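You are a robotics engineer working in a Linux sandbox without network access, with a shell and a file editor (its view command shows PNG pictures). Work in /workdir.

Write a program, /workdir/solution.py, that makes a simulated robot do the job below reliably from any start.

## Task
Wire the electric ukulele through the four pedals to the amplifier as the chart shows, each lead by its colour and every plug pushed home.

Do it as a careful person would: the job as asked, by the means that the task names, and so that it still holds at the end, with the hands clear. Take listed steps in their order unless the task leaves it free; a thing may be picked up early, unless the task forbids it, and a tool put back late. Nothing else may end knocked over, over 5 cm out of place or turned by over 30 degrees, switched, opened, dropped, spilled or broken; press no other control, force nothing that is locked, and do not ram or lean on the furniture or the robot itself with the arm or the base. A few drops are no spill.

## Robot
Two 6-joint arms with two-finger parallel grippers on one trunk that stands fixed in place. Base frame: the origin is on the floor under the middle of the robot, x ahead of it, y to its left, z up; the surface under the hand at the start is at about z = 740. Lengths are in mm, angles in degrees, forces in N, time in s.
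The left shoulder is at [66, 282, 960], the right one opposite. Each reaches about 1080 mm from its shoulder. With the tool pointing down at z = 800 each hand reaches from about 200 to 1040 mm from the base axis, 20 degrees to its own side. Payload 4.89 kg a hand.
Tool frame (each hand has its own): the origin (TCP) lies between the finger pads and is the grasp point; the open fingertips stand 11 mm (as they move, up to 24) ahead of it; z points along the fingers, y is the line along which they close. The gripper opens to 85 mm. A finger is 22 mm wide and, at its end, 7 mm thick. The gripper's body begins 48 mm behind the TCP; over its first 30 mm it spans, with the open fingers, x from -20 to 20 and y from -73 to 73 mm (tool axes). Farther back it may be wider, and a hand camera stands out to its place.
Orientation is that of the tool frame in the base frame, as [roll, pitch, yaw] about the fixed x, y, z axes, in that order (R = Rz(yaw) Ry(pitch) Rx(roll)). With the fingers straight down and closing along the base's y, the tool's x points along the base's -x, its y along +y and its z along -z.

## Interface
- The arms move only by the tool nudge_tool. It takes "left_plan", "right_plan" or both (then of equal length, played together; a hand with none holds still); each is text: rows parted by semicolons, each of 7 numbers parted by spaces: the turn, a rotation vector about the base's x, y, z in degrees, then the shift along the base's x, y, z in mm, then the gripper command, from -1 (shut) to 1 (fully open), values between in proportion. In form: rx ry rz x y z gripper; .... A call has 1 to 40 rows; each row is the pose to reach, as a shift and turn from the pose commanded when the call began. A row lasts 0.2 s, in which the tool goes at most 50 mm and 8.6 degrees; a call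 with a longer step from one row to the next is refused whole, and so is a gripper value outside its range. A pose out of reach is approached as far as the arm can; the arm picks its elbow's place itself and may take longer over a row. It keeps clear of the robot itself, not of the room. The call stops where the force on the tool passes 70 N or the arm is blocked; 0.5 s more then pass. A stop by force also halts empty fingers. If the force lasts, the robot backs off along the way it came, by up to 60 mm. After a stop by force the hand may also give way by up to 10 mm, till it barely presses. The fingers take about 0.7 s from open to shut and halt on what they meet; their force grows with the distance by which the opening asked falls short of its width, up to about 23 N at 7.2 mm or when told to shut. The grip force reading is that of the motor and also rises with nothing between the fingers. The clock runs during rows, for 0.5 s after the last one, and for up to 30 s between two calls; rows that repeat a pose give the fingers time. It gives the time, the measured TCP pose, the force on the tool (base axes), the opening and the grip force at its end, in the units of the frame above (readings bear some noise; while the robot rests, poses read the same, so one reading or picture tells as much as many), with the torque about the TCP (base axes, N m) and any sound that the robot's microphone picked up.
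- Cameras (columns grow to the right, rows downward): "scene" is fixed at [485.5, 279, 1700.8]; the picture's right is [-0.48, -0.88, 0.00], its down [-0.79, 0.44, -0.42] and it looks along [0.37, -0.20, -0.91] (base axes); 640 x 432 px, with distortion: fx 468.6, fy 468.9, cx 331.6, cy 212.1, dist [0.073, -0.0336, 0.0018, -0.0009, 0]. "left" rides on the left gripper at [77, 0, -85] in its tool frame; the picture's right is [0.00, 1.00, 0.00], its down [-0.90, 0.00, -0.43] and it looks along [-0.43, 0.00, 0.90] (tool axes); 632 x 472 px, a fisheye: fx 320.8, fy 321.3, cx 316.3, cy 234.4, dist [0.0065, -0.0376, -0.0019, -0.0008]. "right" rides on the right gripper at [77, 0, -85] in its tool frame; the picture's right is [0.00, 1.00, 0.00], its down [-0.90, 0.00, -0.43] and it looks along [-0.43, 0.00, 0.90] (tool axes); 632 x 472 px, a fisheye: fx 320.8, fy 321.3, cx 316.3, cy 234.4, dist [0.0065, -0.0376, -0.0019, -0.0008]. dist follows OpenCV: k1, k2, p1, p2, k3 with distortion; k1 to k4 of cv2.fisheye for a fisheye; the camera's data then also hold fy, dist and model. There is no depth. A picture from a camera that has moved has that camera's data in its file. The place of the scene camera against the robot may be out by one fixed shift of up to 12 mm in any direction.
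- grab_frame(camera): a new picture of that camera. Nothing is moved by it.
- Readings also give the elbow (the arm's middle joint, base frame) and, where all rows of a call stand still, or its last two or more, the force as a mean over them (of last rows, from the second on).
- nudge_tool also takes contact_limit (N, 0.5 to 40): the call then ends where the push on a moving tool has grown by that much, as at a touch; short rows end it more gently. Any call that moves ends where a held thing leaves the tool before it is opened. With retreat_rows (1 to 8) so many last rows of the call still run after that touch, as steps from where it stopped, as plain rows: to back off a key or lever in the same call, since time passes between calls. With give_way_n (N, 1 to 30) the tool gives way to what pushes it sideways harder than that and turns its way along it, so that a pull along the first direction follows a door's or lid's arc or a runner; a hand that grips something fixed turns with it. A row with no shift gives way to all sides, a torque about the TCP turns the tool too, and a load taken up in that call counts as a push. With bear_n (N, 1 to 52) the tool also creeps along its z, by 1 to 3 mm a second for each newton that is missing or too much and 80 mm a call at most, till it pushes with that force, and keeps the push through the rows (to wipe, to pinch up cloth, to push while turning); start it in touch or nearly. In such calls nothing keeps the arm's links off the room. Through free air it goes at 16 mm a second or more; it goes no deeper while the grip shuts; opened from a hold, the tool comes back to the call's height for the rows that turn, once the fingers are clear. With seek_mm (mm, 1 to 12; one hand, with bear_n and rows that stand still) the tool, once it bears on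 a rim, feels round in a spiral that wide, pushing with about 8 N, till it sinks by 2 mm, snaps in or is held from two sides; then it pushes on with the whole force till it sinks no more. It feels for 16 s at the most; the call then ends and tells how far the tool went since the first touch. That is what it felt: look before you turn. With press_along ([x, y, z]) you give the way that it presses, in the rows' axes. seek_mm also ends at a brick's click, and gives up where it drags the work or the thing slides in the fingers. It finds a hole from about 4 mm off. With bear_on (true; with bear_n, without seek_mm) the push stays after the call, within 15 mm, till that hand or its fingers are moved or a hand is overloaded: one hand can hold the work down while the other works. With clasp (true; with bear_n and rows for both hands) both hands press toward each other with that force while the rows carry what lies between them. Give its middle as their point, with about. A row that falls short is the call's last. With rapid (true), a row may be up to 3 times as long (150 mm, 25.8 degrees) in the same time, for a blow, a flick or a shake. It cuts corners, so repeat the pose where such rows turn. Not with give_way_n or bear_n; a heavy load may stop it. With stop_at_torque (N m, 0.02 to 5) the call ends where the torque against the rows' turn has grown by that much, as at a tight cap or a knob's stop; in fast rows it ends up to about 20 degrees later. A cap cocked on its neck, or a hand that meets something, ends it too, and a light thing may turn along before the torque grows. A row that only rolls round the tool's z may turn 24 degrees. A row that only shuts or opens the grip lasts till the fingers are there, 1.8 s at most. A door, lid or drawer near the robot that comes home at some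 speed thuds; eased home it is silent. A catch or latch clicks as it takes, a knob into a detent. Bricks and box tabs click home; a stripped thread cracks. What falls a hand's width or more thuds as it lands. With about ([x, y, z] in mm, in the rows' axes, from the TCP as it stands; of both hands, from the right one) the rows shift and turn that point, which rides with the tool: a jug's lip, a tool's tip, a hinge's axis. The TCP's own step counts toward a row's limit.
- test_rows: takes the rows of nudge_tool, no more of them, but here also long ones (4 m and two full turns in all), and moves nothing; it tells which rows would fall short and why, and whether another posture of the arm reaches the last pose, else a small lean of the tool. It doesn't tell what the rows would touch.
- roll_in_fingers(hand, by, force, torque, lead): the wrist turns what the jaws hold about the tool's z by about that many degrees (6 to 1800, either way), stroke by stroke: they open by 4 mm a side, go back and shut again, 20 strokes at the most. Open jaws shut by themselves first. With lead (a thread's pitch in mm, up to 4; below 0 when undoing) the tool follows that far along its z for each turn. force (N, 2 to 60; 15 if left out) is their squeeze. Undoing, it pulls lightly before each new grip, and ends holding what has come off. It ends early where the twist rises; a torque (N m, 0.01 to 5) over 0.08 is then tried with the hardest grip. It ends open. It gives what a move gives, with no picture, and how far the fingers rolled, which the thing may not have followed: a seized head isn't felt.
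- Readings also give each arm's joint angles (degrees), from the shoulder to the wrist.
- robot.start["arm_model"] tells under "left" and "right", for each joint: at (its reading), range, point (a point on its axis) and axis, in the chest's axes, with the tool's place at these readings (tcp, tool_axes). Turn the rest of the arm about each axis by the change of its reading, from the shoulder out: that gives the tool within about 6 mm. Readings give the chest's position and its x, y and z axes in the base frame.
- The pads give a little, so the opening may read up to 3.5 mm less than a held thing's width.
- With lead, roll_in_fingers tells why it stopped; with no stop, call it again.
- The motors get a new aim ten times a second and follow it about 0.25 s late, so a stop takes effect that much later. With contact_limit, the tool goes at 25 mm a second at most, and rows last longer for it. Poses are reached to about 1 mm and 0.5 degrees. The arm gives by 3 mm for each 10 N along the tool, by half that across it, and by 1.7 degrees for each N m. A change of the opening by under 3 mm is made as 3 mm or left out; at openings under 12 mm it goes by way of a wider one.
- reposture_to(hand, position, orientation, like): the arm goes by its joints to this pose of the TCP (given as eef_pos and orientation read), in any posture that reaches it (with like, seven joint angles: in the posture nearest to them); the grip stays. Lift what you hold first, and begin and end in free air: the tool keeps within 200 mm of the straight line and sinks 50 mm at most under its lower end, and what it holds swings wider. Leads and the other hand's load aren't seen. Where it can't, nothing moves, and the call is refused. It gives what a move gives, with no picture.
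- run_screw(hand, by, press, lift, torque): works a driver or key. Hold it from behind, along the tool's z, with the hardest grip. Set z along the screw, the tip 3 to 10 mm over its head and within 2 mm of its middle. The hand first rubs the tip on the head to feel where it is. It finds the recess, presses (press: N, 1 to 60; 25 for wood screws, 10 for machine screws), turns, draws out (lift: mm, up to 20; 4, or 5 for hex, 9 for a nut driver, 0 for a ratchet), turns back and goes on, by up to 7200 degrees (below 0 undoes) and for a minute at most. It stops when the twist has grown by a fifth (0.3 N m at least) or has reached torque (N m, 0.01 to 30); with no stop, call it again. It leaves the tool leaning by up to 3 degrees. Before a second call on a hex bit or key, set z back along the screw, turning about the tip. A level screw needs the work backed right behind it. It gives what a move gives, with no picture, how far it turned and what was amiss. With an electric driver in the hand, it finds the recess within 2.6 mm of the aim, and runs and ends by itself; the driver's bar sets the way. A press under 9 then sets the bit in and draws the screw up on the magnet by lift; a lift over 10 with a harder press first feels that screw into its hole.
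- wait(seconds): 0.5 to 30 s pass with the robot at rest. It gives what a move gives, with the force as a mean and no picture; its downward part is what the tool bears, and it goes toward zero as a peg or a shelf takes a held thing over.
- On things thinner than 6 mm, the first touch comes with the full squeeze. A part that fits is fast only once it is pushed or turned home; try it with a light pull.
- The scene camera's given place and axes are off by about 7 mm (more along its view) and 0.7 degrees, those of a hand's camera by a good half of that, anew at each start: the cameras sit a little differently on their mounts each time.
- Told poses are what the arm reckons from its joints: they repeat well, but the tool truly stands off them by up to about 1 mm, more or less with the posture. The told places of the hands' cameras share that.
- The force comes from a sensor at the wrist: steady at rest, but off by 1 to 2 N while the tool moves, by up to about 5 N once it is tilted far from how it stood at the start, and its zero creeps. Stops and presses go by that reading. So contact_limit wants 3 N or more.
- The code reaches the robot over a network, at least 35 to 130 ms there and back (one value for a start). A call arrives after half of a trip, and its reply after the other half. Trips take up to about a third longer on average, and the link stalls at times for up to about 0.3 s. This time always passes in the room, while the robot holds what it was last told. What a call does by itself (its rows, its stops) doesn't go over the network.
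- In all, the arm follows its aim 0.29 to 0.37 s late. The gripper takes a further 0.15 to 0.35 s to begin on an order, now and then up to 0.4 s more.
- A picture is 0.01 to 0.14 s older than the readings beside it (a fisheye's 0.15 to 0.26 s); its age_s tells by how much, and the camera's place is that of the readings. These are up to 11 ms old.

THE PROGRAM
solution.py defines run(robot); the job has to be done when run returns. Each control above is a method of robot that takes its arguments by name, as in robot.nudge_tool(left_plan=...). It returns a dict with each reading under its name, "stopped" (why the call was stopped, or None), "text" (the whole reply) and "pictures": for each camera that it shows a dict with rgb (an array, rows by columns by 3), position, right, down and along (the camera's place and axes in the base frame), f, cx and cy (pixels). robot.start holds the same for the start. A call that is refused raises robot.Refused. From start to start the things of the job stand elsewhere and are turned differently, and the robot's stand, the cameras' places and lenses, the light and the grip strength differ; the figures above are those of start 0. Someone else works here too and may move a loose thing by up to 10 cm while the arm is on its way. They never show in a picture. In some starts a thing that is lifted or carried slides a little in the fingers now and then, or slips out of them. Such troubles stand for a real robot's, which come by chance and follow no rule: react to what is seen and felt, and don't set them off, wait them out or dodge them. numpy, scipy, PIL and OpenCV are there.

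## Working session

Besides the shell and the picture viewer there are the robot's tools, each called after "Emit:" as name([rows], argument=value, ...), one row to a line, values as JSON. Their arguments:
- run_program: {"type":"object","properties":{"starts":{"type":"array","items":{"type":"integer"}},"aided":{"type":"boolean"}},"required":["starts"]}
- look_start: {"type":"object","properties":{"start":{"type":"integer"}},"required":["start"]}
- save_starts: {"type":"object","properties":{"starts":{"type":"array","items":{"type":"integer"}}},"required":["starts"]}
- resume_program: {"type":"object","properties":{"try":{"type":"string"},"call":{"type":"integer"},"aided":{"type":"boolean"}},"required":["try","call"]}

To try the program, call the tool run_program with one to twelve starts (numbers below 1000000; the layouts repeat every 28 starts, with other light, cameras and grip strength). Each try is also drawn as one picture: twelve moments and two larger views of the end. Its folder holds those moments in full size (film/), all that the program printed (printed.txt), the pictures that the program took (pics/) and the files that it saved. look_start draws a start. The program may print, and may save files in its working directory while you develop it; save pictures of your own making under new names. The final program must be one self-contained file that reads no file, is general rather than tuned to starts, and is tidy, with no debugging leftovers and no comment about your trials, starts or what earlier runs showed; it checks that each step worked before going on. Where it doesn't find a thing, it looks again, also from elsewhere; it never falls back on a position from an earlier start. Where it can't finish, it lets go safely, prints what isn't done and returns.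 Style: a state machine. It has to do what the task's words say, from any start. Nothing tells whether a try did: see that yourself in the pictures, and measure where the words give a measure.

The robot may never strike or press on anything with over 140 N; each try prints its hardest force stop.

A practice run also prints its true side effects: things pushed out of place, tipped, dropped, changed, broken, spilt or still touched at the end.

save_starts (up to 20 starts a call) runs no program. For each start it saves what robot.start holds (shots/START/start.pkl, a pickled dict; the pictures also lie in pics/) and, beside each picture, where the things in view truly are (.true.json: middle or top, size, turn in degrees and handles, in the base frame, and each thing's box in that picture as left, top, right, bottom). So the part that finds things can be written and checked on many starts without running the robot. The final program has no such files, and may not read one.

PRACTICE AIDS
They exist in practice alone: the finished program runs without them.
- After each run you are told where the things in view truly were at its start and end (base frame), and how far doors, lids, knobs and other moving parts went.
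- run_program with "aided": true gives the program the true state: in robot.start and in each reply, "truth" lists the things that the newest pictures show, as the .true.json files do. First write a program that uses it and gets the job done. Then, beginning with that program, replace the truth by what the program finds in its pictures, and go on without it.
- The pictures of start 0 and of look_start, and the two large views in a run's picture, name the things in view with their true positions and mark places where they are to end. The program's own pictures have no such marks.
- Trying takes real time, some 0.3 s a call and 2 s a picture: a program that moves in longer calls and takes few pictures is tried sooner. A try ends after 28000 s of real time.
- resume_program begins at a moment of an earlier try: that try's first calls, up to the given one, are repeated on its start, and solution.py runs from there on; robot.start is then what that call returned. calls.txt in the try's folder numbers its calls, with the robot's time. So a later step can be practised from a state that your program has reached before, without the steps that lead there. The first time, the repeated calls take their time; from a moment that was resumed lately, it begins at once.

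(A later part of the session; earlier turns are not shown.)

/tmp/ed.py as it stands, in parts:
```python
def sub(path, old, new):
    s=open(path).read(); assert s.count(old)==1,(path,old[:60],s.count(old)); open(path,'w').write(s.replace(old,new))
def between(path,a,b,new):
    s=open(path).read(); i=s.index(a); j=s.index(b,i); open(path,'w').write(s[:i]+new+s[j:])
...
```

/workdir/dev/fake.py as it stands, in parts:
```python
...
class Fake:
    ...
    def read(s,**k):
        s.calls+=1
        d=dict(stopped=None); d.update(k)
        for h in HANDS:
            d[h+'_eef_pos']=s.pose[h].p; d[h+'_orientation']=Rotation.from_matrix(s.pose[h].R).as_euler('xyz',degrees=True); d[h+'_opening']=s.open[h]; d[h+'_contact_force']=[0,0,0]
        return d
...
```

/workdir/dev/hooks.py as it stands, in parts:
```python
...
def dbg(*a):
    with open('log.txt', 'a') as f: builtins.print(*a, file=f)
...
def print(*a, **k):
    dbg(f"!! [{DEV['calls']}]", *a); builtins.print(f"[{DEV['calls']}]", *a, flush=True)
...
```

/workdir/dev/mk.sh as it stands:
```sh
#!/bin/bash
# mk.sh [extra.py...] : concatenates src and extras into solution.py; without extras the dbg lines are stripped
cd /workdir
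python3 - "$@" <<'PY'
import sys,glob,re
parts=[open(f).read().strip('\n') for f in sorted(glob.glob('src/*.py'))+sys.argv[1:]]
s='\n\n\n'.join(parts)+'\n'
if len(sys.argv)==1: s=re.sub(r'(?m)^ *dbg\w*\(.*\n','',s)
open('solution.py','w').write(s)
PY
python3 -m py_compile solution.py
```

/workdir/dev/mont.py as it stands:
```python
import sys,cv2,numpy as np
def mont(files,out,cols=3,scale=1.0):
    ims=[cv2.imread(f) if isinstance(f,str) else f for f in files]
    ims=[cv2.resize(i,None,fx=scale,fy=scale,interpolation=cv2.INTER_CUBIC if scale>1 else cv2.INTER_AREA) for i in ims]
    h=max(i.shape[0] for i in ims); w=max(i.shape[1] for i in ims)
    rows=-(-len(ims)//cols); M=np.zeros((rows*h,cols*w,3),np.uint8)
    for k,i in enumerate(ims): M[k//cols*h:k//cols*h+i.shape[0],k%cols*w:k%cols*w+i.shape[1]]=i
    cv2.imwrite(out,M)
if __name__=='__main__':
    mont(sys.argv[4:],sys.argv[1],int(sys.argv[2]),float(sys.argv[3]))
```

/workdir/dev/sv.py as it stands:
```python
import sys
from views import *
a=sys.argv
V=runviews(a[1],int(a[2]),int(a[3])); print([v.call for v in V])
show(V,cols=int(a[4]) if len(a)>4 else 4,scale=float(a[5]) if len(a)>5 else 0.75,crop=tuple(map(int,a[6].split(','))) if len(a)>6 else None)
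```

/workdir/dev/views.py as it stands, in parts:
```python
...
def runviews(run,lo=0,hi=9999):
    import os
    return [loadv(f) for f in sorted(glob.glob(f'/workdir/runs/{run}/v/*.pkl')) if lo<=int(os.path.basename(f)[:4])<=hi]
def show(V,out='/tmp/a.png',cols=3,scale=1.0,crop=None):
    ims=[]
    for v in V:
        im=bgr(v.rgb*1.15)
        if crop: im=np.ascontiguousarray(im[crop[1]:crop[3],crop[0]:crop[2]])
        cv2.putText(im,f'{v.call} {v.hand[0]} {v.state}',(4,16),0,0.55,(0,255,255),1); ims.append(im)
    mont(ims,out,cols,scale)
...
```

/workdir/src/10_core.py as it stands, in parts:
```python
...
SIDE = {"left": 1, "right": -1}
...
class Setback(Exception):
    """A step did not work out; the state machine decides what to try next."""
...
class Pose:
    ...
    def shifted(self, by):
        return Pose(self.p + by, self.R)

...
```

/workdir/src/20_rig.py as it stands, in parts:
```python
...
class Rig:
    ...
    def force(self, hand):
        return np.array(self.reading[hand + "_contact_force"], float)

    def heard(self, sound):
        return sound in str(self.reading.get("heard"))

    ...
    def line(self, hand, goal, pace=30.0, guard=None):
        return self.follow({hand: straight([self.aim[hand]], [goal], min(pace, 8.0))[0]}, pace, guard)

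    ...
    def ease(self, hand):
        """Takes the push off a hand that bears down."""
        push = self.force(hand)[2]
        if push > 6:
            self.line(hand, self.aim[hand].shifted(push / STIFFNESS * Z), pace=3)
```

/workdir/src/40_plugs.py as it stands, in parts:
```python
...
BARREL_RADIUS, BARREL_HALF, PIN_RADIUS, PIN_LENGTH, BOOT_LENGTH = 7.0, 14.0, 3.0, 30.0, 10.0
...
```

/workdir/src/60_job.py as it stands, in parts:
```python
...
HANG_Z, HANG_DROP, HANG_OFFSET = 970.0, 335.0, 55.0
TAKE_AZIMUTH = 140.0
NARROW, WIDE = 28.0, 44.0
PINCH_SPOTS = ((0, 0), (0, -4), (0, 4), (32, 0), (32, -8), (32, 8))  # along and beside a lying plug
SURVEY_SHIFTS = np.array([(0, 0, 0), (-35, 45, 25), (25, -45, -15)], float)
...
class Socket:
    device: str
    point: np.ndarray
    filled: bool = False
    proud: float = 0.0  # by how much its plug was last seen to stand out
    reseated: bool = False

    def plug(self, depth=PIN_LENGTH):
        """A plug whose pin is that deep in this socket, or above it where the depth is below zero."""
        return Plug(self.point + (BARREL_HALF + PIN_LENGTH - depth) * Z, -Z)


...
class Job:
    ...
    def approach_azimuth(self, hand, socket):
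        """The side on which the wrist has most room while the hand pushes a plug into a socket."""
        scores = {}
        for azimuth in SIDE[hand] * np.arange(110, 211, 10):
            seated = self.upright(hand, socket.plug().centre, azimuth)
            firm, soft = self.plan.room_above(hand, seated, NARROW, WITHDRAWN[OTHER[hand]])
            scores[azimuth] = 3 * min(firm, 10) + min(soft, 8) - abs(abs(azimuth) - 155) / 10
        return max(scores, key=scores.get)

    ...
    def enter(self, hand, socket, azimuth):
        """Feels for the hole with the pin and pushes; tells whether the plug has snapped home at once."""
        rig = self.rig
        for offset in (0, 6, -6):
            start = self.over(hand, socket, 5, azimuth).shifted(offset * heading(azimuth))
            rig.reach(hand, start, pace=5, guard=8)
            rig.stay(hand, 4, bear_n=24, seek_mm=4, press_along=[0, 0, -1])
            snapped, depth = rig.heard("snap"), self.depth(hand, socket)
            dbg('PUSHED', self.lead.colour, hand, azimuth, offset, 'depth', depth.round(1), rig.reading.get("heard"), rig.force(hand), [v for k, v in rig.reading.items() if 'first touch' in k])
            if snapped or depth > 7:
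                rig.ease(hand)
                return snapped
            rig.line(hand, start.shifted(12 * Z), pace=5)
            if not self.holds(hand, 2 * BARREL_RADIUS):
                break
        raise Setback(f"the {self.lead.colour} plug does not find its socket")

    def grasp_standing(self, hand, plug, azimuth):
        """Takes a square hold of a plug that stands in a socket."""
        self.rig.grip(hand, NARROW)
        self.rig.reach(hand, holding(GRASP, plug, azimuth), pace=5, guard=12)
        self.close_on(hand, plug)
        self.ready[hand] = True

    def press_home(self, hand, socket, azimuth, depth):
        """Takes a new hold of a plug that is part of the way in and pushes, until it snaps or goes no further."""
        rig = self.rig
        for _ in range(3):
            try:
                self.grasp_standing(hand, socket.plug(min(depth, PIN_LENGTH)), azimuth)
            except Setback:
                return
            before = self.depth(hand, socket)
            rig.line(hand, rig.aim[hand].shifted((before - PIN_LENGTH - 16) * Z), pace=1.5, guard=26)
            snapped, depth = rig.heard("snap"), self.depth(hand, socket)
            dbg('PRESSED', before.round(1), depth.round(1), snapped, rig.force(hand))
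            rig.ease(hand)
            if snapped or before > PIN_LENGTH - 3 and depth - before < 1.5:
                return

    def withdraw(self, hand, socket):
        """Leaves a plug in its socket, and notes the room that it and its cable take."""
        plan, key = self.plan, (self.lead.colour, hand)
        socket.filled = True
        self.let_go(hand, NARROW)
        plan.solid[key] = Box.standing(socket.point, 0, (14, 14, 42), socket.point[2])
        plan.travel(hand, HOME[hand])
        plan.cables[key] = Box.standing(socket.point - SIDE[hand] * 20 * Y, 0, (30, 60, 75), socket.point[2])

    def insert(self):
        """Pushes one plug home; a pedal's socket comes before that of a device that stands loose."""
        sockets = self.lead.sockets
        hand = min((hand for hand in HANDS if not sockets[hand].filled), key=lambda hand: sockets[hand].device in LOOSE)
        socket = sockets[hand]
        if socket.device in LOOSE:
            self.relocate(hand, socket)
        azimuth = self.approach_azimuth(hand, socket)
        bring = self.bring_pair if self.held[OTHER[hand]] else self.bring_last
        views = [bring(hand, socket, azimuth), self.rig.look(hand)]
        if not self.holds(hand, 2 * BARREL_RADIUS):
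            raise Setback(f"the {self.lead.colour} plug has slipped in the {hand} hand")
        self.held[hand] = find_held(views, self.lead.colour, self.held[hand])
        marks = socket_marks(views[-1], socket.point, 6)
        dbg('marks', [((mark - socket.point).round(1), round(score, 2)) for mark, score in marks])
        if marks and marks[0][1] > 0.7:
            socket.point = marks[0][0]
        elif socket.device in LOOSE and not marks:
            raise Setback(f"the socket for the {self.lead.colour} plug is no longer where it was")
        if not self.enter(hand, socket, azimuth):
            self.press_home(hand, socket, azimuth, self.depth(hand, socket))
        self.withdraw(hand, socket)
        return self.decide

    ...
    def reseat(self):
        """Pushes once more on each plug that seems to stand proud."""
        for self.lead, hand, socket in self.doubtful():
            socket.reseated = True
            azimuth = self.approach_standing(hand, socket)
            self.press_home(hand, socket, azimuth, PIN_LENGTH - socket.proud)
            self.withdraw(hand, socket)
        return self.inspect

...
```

```bash
cd /workdir; grep -n -B12 -A22 "left the tool" runs/024_start32/log.txt | grep -v "lying err" | cut -c1-230; grep -h "^hold" runs/0{17,18,19,23}*/log.txt | python3 -c "
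import sys,re,numpy as np
A=np.array([[float(x) for x in re.findall(r'-?\d+\.?\d*',l)] for l in sys.stdin if len(re.findall(r'-?\d+\.?\d*',l))==8])
print(len(A)); print(np.percentile(np.abs(A),[50,90,99,100],axis=0).round(2)); print(A[A[:,6]>A[:,7]+0.05])
"
```

```text
169-INJECT slip yellow right insert [749.   4. 942.]
170-LOST right
171-[364] t=964 real=1129 unplug yellow
172-closed left 14.4 [ 3.7 -0.1 16.2] [0.644 0.001 0.765]
173-   [370] pop None
174-PULLED None 14.4 [-0.1 -0.9 -0.4]
175-[370] t=984 real=1142 take yellow
176-   true hanging ([833.0, 12.0, 972.0], 13) err [-0.1 -0.3 -1.6]
177-azimuth -160 64
178-moved [ 0.1  1.7 -1. ] [834.7  15.  979.1] [-0.141 -0.178 -0.974]
179-closed right 14.1 [ 4.1  0.3 15.9] [0.642 0.011 0.767]
180-[403] t=1063 real=1253 insert yellow
181:   [407]  stopped in row 7 (left hand): the held thing left the tool; the commanded pose is now the measured one
182:!! [407] insert: stopped in row 7 (left hand): the held thing left the tool; the commanded pose is now the measured one
183-LOST left
184-[409] t=1082 real=1292 take yellow
185-   hanging MISSED 2 ([763.0, -25.0, 1066.0], 21)
186-   hanging MISSED 3 ([762.0, -24.0, 1066.0], 21)
187-   hanging MISSED 4 ([770.0, -52.0, 1069.0], 22)
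188-!! [430] take: the hanging yellow plug is not seen
189-[430] t=1131 real=1377 take yellow
190-   hanging MISSED 2 ([762.0, -27.0, 1066.0], 21)
191-   hanging MISSED 3 ([762.0, -27.0, 1066.0], 21)
192-   hanging MISSED 4 ([770.0, -52.0, 1069.0], 21)
193-!! [450] take: the hanging yellow plug is not seen
194-[450] t=1163 real=1431 take yellow
195-   hanging MISSED 2 ([763.0, -27.0, 1066.0], 21)
196-   hanging MISSED 3 ([762.0, -27.0, 1066.0], 21)
197-   hanging MISSED 4 ([768.0, -52.0, 1068.0], 21)
198-!! [474] take: the hanging yellow plug is not seen
199-[474] t=1203 real=1497 put_off yellow
200-[479] t=1222 real=1518 find yellow
202-pinch left 14.5 [956.   25.2 747.2] 14.0 [-6.8  6.8 20.9]
204-pinch left 14.5 [956.   25.2 747.2] 14.0 [-6.8  6.8 20.9]
185
[[ 0.7   0.4   1.1   0.6   0.4   0.7   0.57  0.57]
 [ 1.6   0.96  2.3   1.8   1.1   2.06  0.6   0.6 ]
 [ 3.16  1.33  3.94  3.48  1.75  4.23  0.62  0.62]
 [ 6.3   1.6   8.8   6.6  12.3  12.9   0.63  0.63]]
[[-6.3   0.2   3.2  -6.6   0.3   3.5   0.53  0.37]
 [-2.7   1.3  -3.6  -1.3   1.3  -4.9   0.53  0.31]]grep: runs/019*/log.txt: No such file or directory
```

```bash
cd /workdir; grep -A8 "depth 26.9 None" runs/023_start95/log.txt | cut -c1-200; grep -A22 "depth 27.5 None" runs/018_start8/log.txt | cut -c1-160; grep stand_out runs/018_start8/log.txt; ls runs/024_start48/v | tr '\n' ' ' | cut -c1-900; dev/py sv.py 024_start48 131 135 3 1.0
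```

```text
PUSHED red right -150 0 depth 26.9 None [0.6 0.2 1.8] [[3.8, 2.6, -25.4]]
closed right 14.0 [ 3.7  0.2 16.3] [0.644 0.001 0.765]
   [152] snap None
PRESSED 26.8 31.6 True [-2.8 -6.2 23.6]
[156] t=386 real=563 insert red
relocated [ 0.1 -0.4 -0. ]
hold [-1.   0.4  1.2] [ 1.   0.4 -0.7] 0.57 0.56
marks [(array([ 0.9, -0.4, -0. ]), np.float64(0.97))]
PUSHED red left 150 0 depth 29.7 snap [-1.3 -0.7  1.2] [[-2.0, 1.2, -20.8]]
PUSHED yellow right -180 0 depth 27.5 None [-1.   0.3  2.8] [[-2.0, -0.4, -26.2]]
closed right 14.4 [ 3.8 -0.  16.7] [ 0.644 -0.     0.765]
PRESSED 27.2 27.8 False [-1.7 -1.7 17.7]
closed right 14.1 [ 3.5 -0.  15.7] [0.637 0.004 0.771]
PRESSED 27.6 27.7 False [-2.2 -1.1 15.8]
closed right 14.1 [ 4.3  0.5 15.8] [0.641 0.001 0.767]
PRESSED 27.5 27.8 False [-2.5  0.1 18.5]
closed right 14.1 [ 4.   0.1 16. ] [0.637 0.003 0.771]
PRESSED 27.7 28.0 False [-1.3 -1.2 15.4]
!! [664] insert: the yellow plug does not go home
[664] t=1412 real=1764 insert yellow
hold [-2.4  0.3  2.2] [ 0.1  0.1 -0. ] 0.58 0.58
marks []
PUSHED yellow right -180 0 depth 31.0 snap [0.6 0.1 1.5] [[-0.7, 0.2, -18.4]]
[674] t=1432 real=1793 inspect yellow
stand_out red -2.5 0.76 False
stand_out red -2.5 0.99 False
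stand_out yellow -1.5 1.0 False
stand_out yellow -1.0 0.85 False
stand_out green -1.0 0.96 False
stand_out green -1.0 0.75 False
stand_out blue -1.0 0.98 False
stand_out blue -1.0 0.95 False
stand_out red -2.5 0.76 False
stand_out red -2.5 0.99 False
stand_out yellow -1.5 1.0 False
stand_out yellow -1.0 0.85 False
stand_out green -1.0 0.96 False
stand_out green -1.0 0.75 False
stand_out blue -1.0 0.98 False
stand_out blue -1.0 0.95 False
stand_out white -0.5 1.0 False
stand_out white -1.5 1.11 False
0003.pkl 0005.pkl 0008.pkl 0010.pkl 0012.pkl 0014.pkl 0016.pkl 0018.pkl 0020.pkl 0022.pkl 0025.pkl 0027.pkl 0029.pkl 0031.pkl 0033.pkl 0035.pkl 0037.pkl 0039.pkl 0042.pkl 0045.pkl 0055.pkl 0057.pkl 0059.pkl 0061.pkl 0064.pkl 0071.pkl 0073.pkl 0075.pkl 0077.pkl 0079.pkl 0083.pkl 0085.pkl 0110.pkl 0112.pkl 0114.pkl 0116.pkl 0118.pkl 0122.pkl 0124.pkl 0131.pkl 0133.pkl 0135.pkl 0157.pkl 0160.pkl 0170.pkl 0172.pkl 0174.pkl 0176.pkl 0178.pkl 0180.pkl 0187.pkl 0189.pkl 0191.pkl 0193.pkl 0195.pkl 0202.pkl 0204.pkl 0211.pkl 0213.pkl 0215.pkl 0217.pkl 0219.pkl 0221.pkl 0229.pkl 0232.pkl 0242.pkl 0244.pkl 0246.pkl 0248.pkl 0250.pkl 0257.pkl 0259.pkl 0261.pkl 0263.pkl 0265.pkl 0269.pkl 0271.pkl 0290.pkl 0292.pkl 0300.pkl 0303.pkl 0305.pkl 0316.pkl 0318.pkl 0320.pkl 0322.pkl 0324.pkl 0331.pkl 0333.pkl 0335.pkl 0337.pkl 0339.pkl 0343.pkl 0345.pkl 0352.pkl 0354.pkl 0362.pkl 0365.pkl 0381.pkl 0384.pkl 
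[131, 133, 135]
```

View /tmp/a.png

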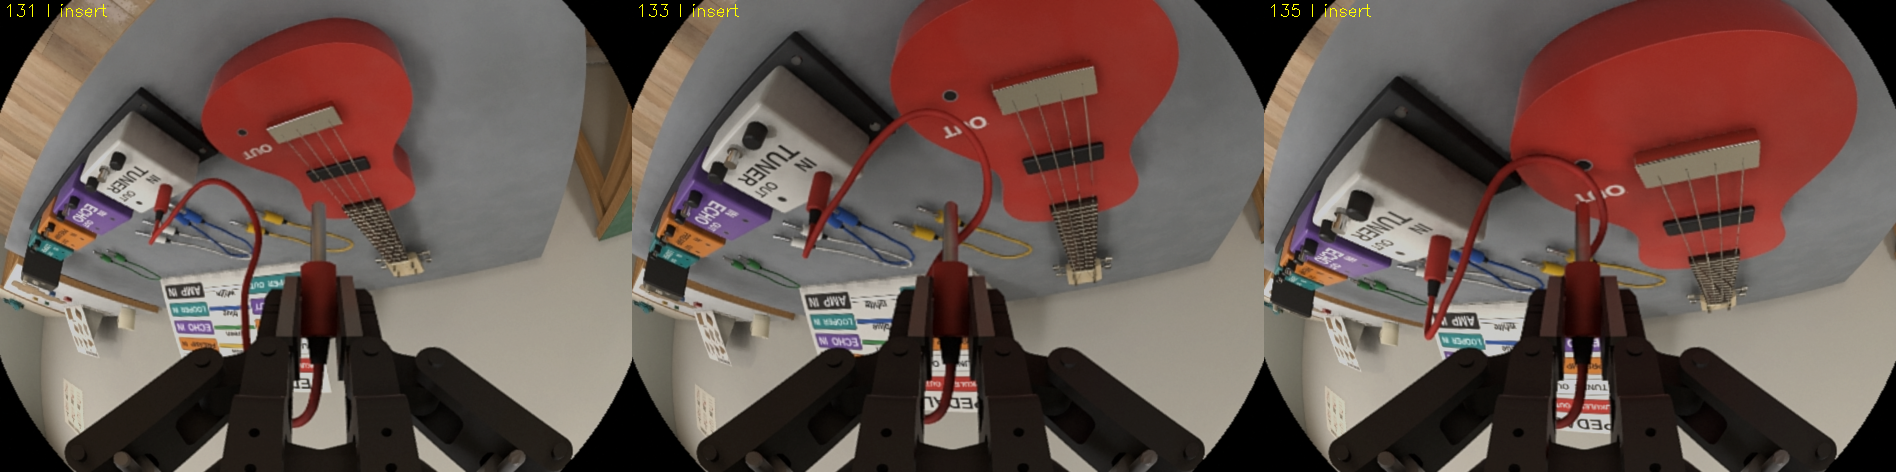

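```bash
cd /workdir; cat dev/ed.py dev/py; ls runs/024_start48/s | head -30 | tr '\n' ' '; cat > /tmp/e1.py <<'EOF'
from ed import *
sub(J,'''TAKE_AZIMUTH = 140.0
''','''TAKE_AZIMUTH = 140.0
PUSH_AZIMUTHS = (155.0, 210.0, 110.0)  # each new try twists the cable another way
''')
sub(J,'''    proud: float = 0.0  # by''','''    refusals: int = 0  # how often a plug would not go home in it
    proud: float = 0.0  # by''')
sub(J,'''        scores = {}
        for azimuth in SIDE[hand] * np.arange(110, 211, 10):''','''        scores, liked = {}, PUSH_AZIMUTHS[socket.refusals % len(PUSH_AZIMUTHS)]
        for azimuth in SIDE[hand] * np.arange(110, 211, 10):''')
sub(J,'abs(abs(azimuth) - 155) / 10','abs(abs(azimuth) - liked) / 10')
sub(J,'''                break
        raise Setback(f"the {self.lead.colour} plug does not find its socket")''','''                break
        self.ready[hand] = False
        raise Setback(f"the {self.lead.colour} plug does not find its socket")''')
between(J,'    def press_home(self','    def withdraw(self','''    def press_home(self, hand, socket, azimuth, depth):
        """Takes a new hold of a plug that is part of the way in and pushes; tells whether it is home then."""
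        rig = self.rig
        for _ in range(4):
            self.grasp_standing(hand, socket.plug(min(depth, PIN_LENGTH)), azimuth)
            before = self.depth(hand, socket)
            rig.line(hand, rig.aim[hand].shifted((before - PIN_LENGTH - 16) * Z), pace=1.5, guard=30)
            snapped, depth = rig.heard("snap"), self.depth(hand, socket)
            dbg('PRESSED', before.round(1), depth.round(1), snapped, rig.force(hand))
            rig.ease(hand)
            if snapped or before > PIN_LENGTH - 6 and depth - before < 1.5:
                break
        return snapped or depth > PIN_LENGTH - 1.2

''')
sub(J,'''        if not self.enter(hand, socket, azimuth):
            self.press_home(hand, socket, azimuth, self.depth(hand, socket))
''','''        if not (self.enter(hand, socket, azimuth) or self.press_home(hand, socket, azimuth, self.depth(hand, socket))):
            socket.refusals += 1
            self.rig.line(hand, self.rig.aim[hand].shifted((PIN_LENGTH + 15) * Z), pace=3)
            raise Setback(f"something keeps the {self.lead.colour} plug from going home")
''')
sub(J,'''            self.press_home(hand, socket, azimuth, PIN_LENGTH - socket.proud)
''','''            with suppress(Setback):
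                self.press_home(hand, socket, azimuth, PIN_LENGTH - socket.proud)
''')
EOF
dev/py /tmp/e1.py
cat > dev/t48.py <<'EOF'
RESUME='/workdir/runs/024_start48/s/0129_insert.pkl'
def PATCH(job):
    job.failures=(Setback,job.rig.robot.Refused)
    for l in job.leads:
        for s in l.sockets.values(): s.refusals=0
def AT(job,name):
    if name in('find','inspect'): return False
EOF
dev/mk.sh dev/stub.py dev/t48.py dev/hooks.py; cat dev/stub.py | head -50
```

```text
def sub(path, old, new):
    s=open(path).read(); assert s.count(old)==1,(path,old[:60],s.count(old)); open(path,'w').write(s.replace(old,new))
def between(path,a,b,new):
    s=open(path).read(); i=s.index(a); j=s.index(b,i); open(path,'w').write(s[:i]+new+s[j:])
C,R,S,G,P,J=['/workdir/src/'+n+'.py' for n in '10_core 20_rig 30_sight 40_plugs 50_plan 60_job'.split()]
#!/bin/bash
cd /workdir/dev; PYTHONPATH=$PYTHONPATH:/workdir/dev exec python3 "$@"
0000_survey.pkl 0039_find.pkl 0042_pick_up.pkl 0052_take.pkl 0065_dangle.pkl 0069_take.pkl 0080_insert.pkl 0091_insert.pkl 0096_unplug.pkl 0102_take.pkl 0119_insert.pkl 0129_insert.pkl 0154_find.pkl 0157_pick_up.pkl 0167_take.pkl 0181_dangle.pkl 0185_take.pkl 0196_insert.pkl 0199_insert.pkl 0209_insert.pkl 0226_find.pkl 0229_pick_up.pkl 0239_take.pkl 0251_dangle.pkl 0255_take.pkl 0266_insert.pkl 0288_insert.pkl 0297_find.pkl 0300_pick_up.pkl 0313_take.pkl _find_hanging, _find_lying = find_hanging, find_lying
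def true_plugs(view, colour):
    return [t for t in view.truth or [] if t['name'] == colour + ' plug']
def find_hanging(views, colour, near):
    ts = [t for t in true_plugs(views[-1], colour) if t['centre'][2] < 1200]
    try: p = _find_hanging(views, colour, near)
    except Setback:
        dbg('   hanging MISSED', len(views), ts and (ts[0]['centre'], ts[0]['tilt'])); raise
    if ts: dbg('   true hanging', (ts[0]['centre'], ts[0]['tilt']), 'err', np.round(p.centre + 10 * p.axis - ts[0]['centre'], 1))
    return p
def find_lying(view, colour, middle, reach, hidden):
    ps = _find_lying(view, colour, middle, reach, hidden)
    ts = [np.array(t['centre']) for t in true_plugs(view, colour)]
    if reach != 60: dbg('   lying err', [round(float(min([norm(p.centre + 10 * p.axis - t) for t in ts] or [-1])), 1) for p in ps], 'true', [t.tolist() for t in ts])
    return ps
```

Emit:
resume_program(try="runs/024_start48", call=129, aided=true)

```text
start 48: the program ran to its end; ended at 378 s after 32 calls; force stops 0; side effects: none; picture: runs/025_start48/film.png
truly, at the start (base frame, mm): red lead middle [953.0, -86.0, 743.0]; red plug middle [840.0, -49.0, 747.0], turned -96.0 degrees; red plug middle [835.0, -99.0, 747.0], turned -96.0 degrees; yellow lead middle [998.0, 244.0, 743.0]; yellow plug middle [882.0, 229.0, 747.0], turned -70.0 degrees; yellow plug middle [899.0, 182.0, 747.0], turned -70.0 degrees; green lead middle [949.0, -241.0, 743.0]; green plug middle [848.0, -179.0, 747.0], turned -110.0 degrees; green plug middle [832.0, -226.0, 747.0], turned -110.0 degrees; blue lead middle [925.0, 111.0, 744.0]; blue plug middle [820.0, 164.0, 747.0], turned -105.0 degrees; blue plug middle [808.0, 116.0, 747.0], turned -103.0 degrees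; white lead middle [937.0, 64.0, 744.0]; white plug middle [820.0, 52.0, 747.0], turned -76.0 degrees; white plug middle [836.0, 3.0, 747.0], turned -68.0 degrees; practice amplifier middle [704.0, -371.0, 795.0], turned -84.0 degrees
truly, at the end (base frame, mm): red lead middle [801.0, 211.0, 841.0]; red plug middle [855.0, 196.0, 804.0], turned -179.0 degrees; red plug middle [713.0, 233.0, 796.0], turned 155.0 degrees; yellow lead middle [992.0, 223.0, 743.0]; yellow plug middle [884.0, 175.0, 747.0], turned -76.0 degrees; green lead middle [949.0, -241.0, 743.0]; green plug middle [848.0, -179.0, 747.0], turned -110.0 degrees; green plug middle [832.0, -226.0, 747.0], turned -110.0 degrees; blue lead middle [925.0, 106.0, 744.0]; blue plug middle [815.0, 131.0, 747.0], turned -89.0 degrees; blue plug middle [809.0, 115.0, 747.0], turned -106.0 degrees; white lead middle [937.0, 64.0, 744.0]; white plug middle [820.0, 52.0, 747.0], turned -76.0 degrees; white plug middle [836.0, 3.0, 747.0], turned -68.0 degrees; electric ukulele middle [1073.0, 215.0, 766.0], turned 172.0 degrees; practice amplifier middle [704.0, -371.0, 795.0], turned -84.0 degrees
[142] insert: something keeps the red plug from going home
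[150] insert: the ukulele's socket is not seen
[158] insert: the ukulele's socket is not seen
[161] END time 378.5 real 487
```

```bash
cd /workdir; cut -c1-220 runs/025_start48/log.txt; dev/py sv.py 025_start48 131 165 4 0.75
```

```text
[129] t=0 real=358 insert red
relocated [-29.4 -54.9   0. ]
hold [ 0.6  0.1 -0.6] [ 0.8 -0.1 -0.7] 0.52 0.53
marks [(array([-0., -0.,  0.]), np.float64(0.8))]
PUSHED red left 150 0 depth 26.3 None [ 0.3 -1.6  2.2] [[-0.8, 0.5, -17.2]]
closed left 14.1 [ 3.9 -0.2 16.2] [0.643 0.001 0.766]
   [141]  stopped in row 12 (left hand): the force on the tool changed by as much as was asked; the commanded pose now lies on the row's line, as far along as the tool got
PRESSED 26.3 27.4 False [ 1.4 -2.1  2.5]
!! [142] insert: something keeps the red plug from going home
[142] t=344 real=412 insert red
!! [150] insert: the ukulele's socket is not seen
[150] t=354 real=439 insert red
!! [158] insert: the ukulele's socket is not seen
[158] t=363 real=460 put_off red
[161] t=378 real=487 find white
!! [161] END time 378.5 real 487
[131, 133, 135, 144, 146, 148, 150, 152, 154, 156, 158]
```

View /tmp/a.png

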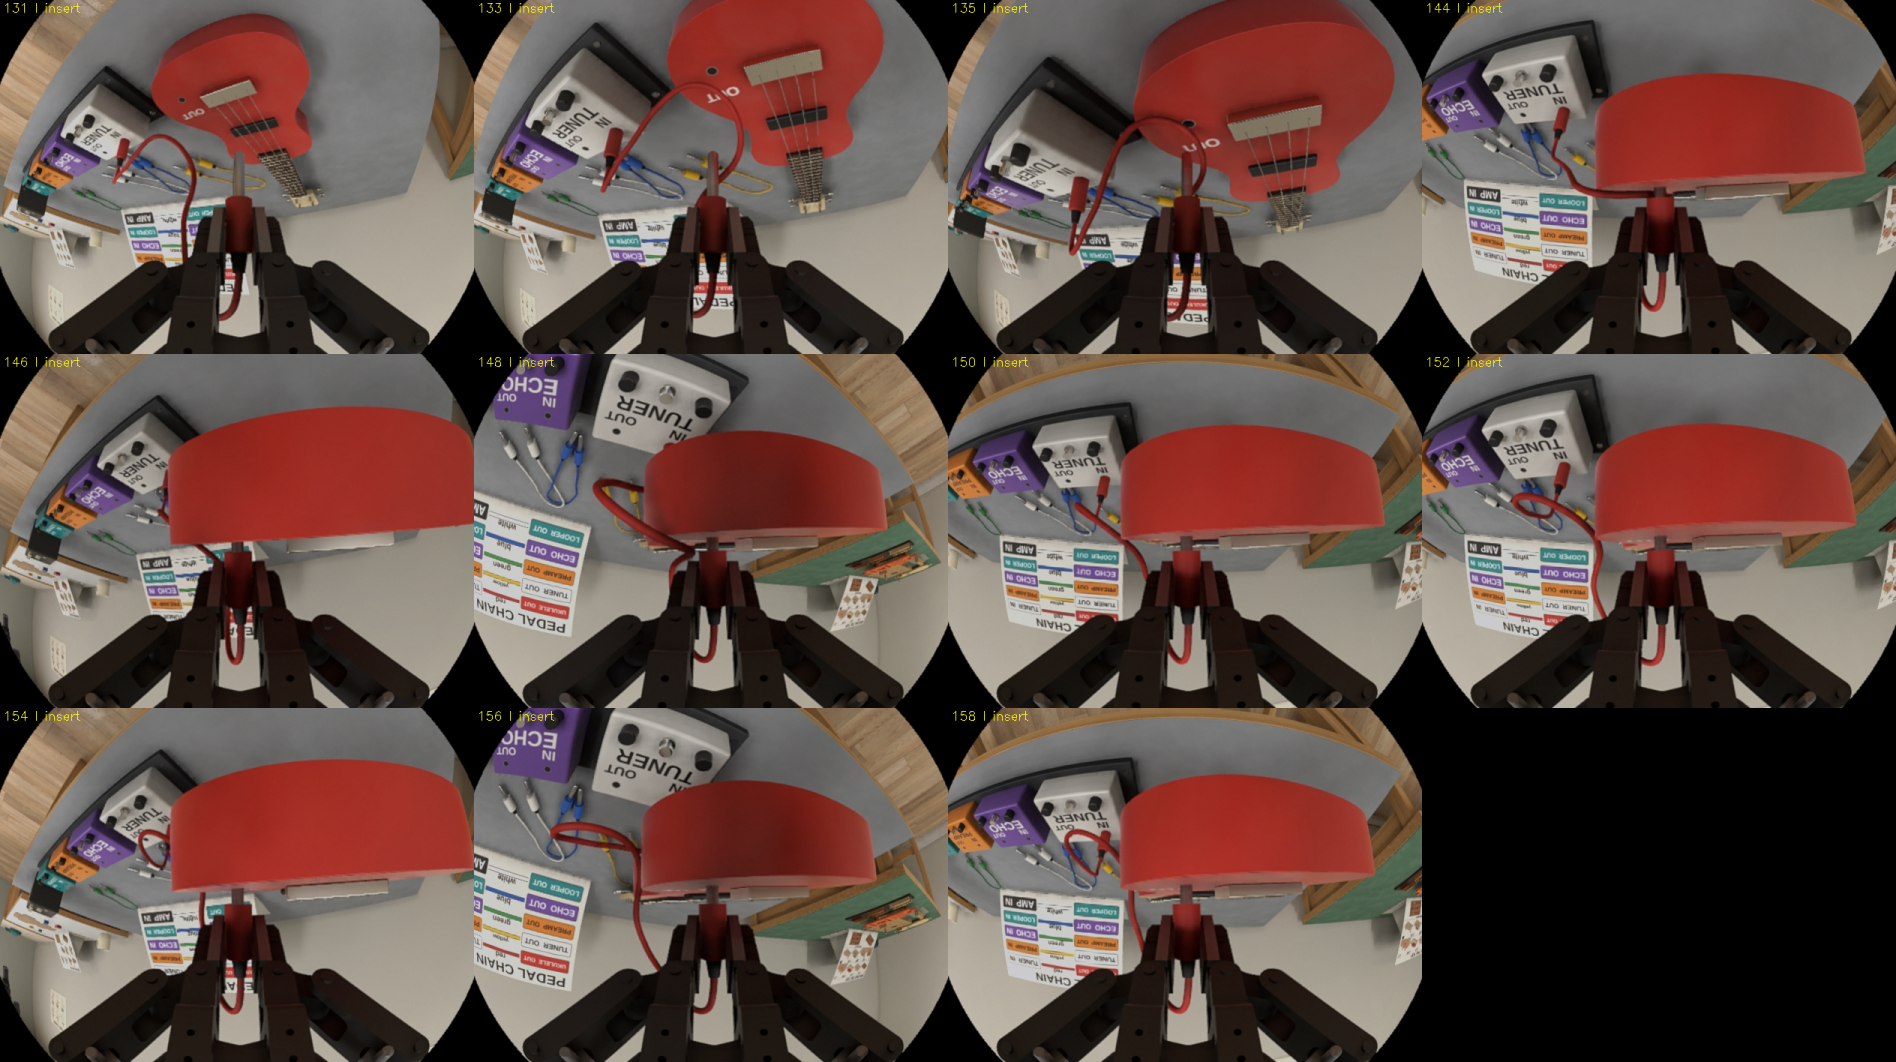

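```bash
cd /workdir; cat dev/views.py; cat > dev/hov.py <<'EOF'
import sys,re,glob,os
from views import *
out=[]
for run in sorted(sum([glob.glob('/workdir/runs/'+p+'*') for p in sys.argv[2:]],[])):
    if not os.path.exists(run+'/log.txt'): continue
    L=[(int(m[1]),m[2],m[3]) for m in re.finditer(r'(?m)^\[(\d+)\] t=\d+ real=\d+ (\w+) ?(\w*)',open(run+'/log.txt').read())]
    for (c,n,col),(c2,n2,col2) in zip(L,L[1:]):
        if n=='insert' and col in sys.argv[1].split(',') and not (n2=='insert' and col2==col):
            V=runviews(os.path.basename(run),c+1,c2)
            if V: V[-1].state=os.path.basename(run)[1:].replace('_start','/'); out.append(V[-1])
print(len(out)); show(out[:35],cols=7,scale=0.8,crop=(140,50,490,330))
EOF
dev/py hov.py red 017 018 023 024
```

```text
import pickle,glob,numpy as np,cv2
src=''.join(open(f).read()+'\n\n' for f in sorted(glob.glob('/workdir/src/*.py')))
exec(compile(src,'sol','exec'),globals())
FITS=[]
DBG=[]
def dbg(*a): DBG.append(a)
def dbg_fit(*a): FITS.append(a)
def mkview(d):
    v=View.__new__(View); v.__dict__.update(d)
    for k in('tool','told','eye'): setattr(v,k,Pose(*d[k]))
    v.rebalance(np.ones(3)); return v
def loadviews(f):
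    D=pickle.load(open(f,'rb')); return [mkview(d) for d in D['views']],D['truth']
def bgr(a): return np.ascontiguousarray(np.clip(a,0,255).astype(np.uint8)[:,:,::-1])
from mont import mont
def top(v,x0,x1,y0,y1,z,k,img=None):
    xs=np.arange(x1,x0,-1/k); ys=np.arange(y1,y0,-1/k)
    P=np.stack(np.broadcast_arrays(xs[:,None],ys[None,:],z),-1)
    return v.sample(v.rgb if img is None else img,P)
SETS=[f'../runs/009_start{s}/views.pkl' for s in (28,34,39,43)]+[f'../runs/011_start{s}/views.pkl' for s in (10,12,13,26)]
def balanced(f):
    V,T=loadviews(f); g={}
    for h,i in (('left',2),('right',12)):
        t=top(V[i],770,950,-300 if h=='right' else -100,300 if h=='left' else 100,740,0.5,V[i].raw).reshape(-1,3)
        g[h]=100/np.median(t,axis=0)
    for v in V: v.rebalance(g[v.hand])
    return V,T
class FakeRig: pass
def calibrated(f,verbose=False,use=None):
    V,T=balanced(f); pts={}
    for c in PEDALS:
        a,b=find_pedal([V[2],V[12]],c); pts[c,0]=a; pts[c,1]=b
    S=[]
    for i,v in enumerate(V):
        if use and i not in use: continue
        for k,p in pts.items():
            d=v.eye.p-p; 
            if norm(d)>380 or unit(d)[2]<0.55: continue
            m=[x for x in socket_marks(v,p,10) if face_tint(v,x[0],k[0])>0.3]
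            if m: S.append((v,k,v.project(m[0][0])))
    rig=FakeRig(); P,res=adjust_cameras(rig,S,pts),0
    for v in V: v.remount(rig.mount[v.hand])
    if verbose:
        e=np.array([v.project(P[k])-px for v,k,px in S])
        print(f,len(S),'res',round(res,2),'rms',np.sqrt((e**2).mean()).round(2),'max',np.abs(e).max().round(1)); print('  ',{h:m.round(2).tolist() for h,m in rig.mount.items()}); print('  ',np.array(list(P.values())).round(1).tolist())
    return V,T,P,rig
def cal(f):
    V,T=balanced(f); m,P=pickle.load(open('/tmp/cal.pkl','rb'))[f]
    for v in V: v.remount(m[v.hand])
    return V,T,P
def tri(obs):
    A=np.zeros((3,3));b=np.zeros(3)
    for c,uv in obs:
        d=c.ray(uv); Q=np.eye(3)-np.outer(d,d); A+=Q;b+=Q@c.eye.p
    p=np.linalg.solve(A,b); return p,[np.round(c.project(p)-uv,1).tolist() for c,uv in obs]
def loadv(f):
    d=pickle.load(open(f,'rb')); v=mkview(d); v.rebalance(d['gain']); return v
def runviews(run,lo=0,hi=9999):
    import os
    return [loadv(f) for f in sorted(glob.glob(f'/workdir/runs/{run}/v/*.pkl')) if lo<=int(os.path.basename(f)[:4])<=hi]
def show(V,out='/tmp/a.png',cols=3,scale=1.0,crop=None):
    ims=[]
    for v in V:
        im=bgr(v.rgb*1.15)
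        if crop: im=np.ascontiguousarray(im[crop[1]:crop[3],crop[0]:crop[2]])
        cv2.putText(im,f'{v.call} {v.hand[0]} {v.state}',(4,16),0,0.55,(0,255,255),1); ims.append(im)
    mont(ims,out,cols,scale)
class _U(pickle.Unpickler):
    def persistent_load(s,i): return None if i=='robot' else globals()[i]
def loadjob(run,call):
    import os
    fs=[f for f in sorted(glob.glob(f'/workdir/runs/{run}/s/*.pkl')) if int(os.path.basename(f)[:4])<=call]
    return _U(open(fs[-1],'rb')).load()[0]
def lying_truth(T,c):
    out=[]
    for t in T:
        if t['name']==c+' plug' and t['centre'][2]<756:
            a=heading(t['yaw']-90); a=a if a[0]<0 else -a; out.append(Plug(np.array(t['centre'])-10*a,a))
    return out
def draw(v,plugs,im=None,k=1):
    im=bgr(v.rgb*1.15) if im is None else im
    for p in plugs:
        a,b,c=[tuple((v.project(x)*k*16).astype(int)) for x in (p.centre-14*p.axis,p.centre+14*p.axis,p.tip)]
        cv2.line(im,a,b,(255,0,255),1,cv2.LINE_AA,4); cv2.line(im,b,c,(0,255,255),1,cv2.LINE_AA,4)
    return im
26
```

View /tmp/a.png

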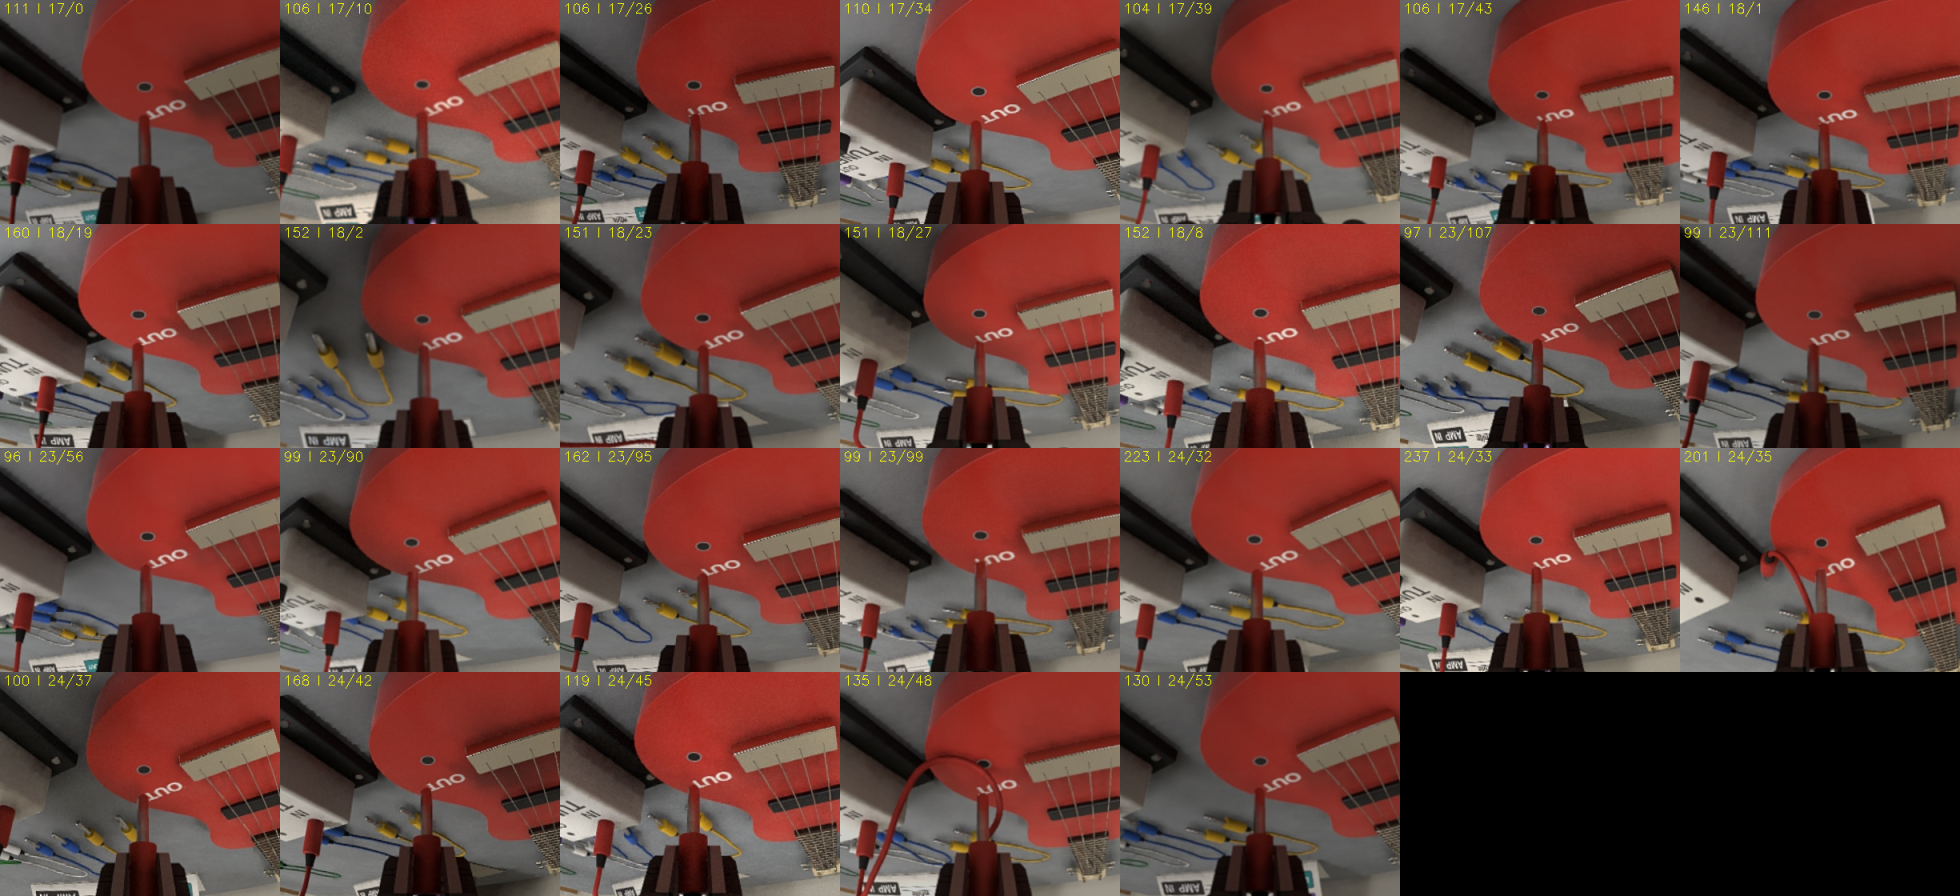

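```bash
cd /workdir; cat > dev/hov2.py <<'EOF'
import sys,re,glob,os
from views import *
out=[]
for run in sorted(sum([glob.glob('/workdir/runs/'+p+'*') for p in sys.argv[2:]],[])):
    if not os.path.exists(run+'/log.txt'): continue
    L=[(int(m[1]),m[2],m[3]) for m in re.finditer(r'(?m)^\[(\d+)\] t=\d+ real=\d+ (\w+) ?(\w*)',open(run+'/log.txt').read())]
    for (c,n,col),(c2,n2,col2) in zip(L,L[1:]):
        if n=='insert' and col in sys.argv[1].split(','):
            V=runviews(os.path.basename(run),c+1,c2)
            if V: V[-1].state=os.path.basename(run)[1:].replace('_start','/')+col[0]; out.append(V[-1])
print(len(out)); show(out[:48],cols=8,scale=0.8,crop=(170,60,460,300))
EOF
dev/py hov2.py yellow,green,blue 023 018_start8
```

```text
44
```

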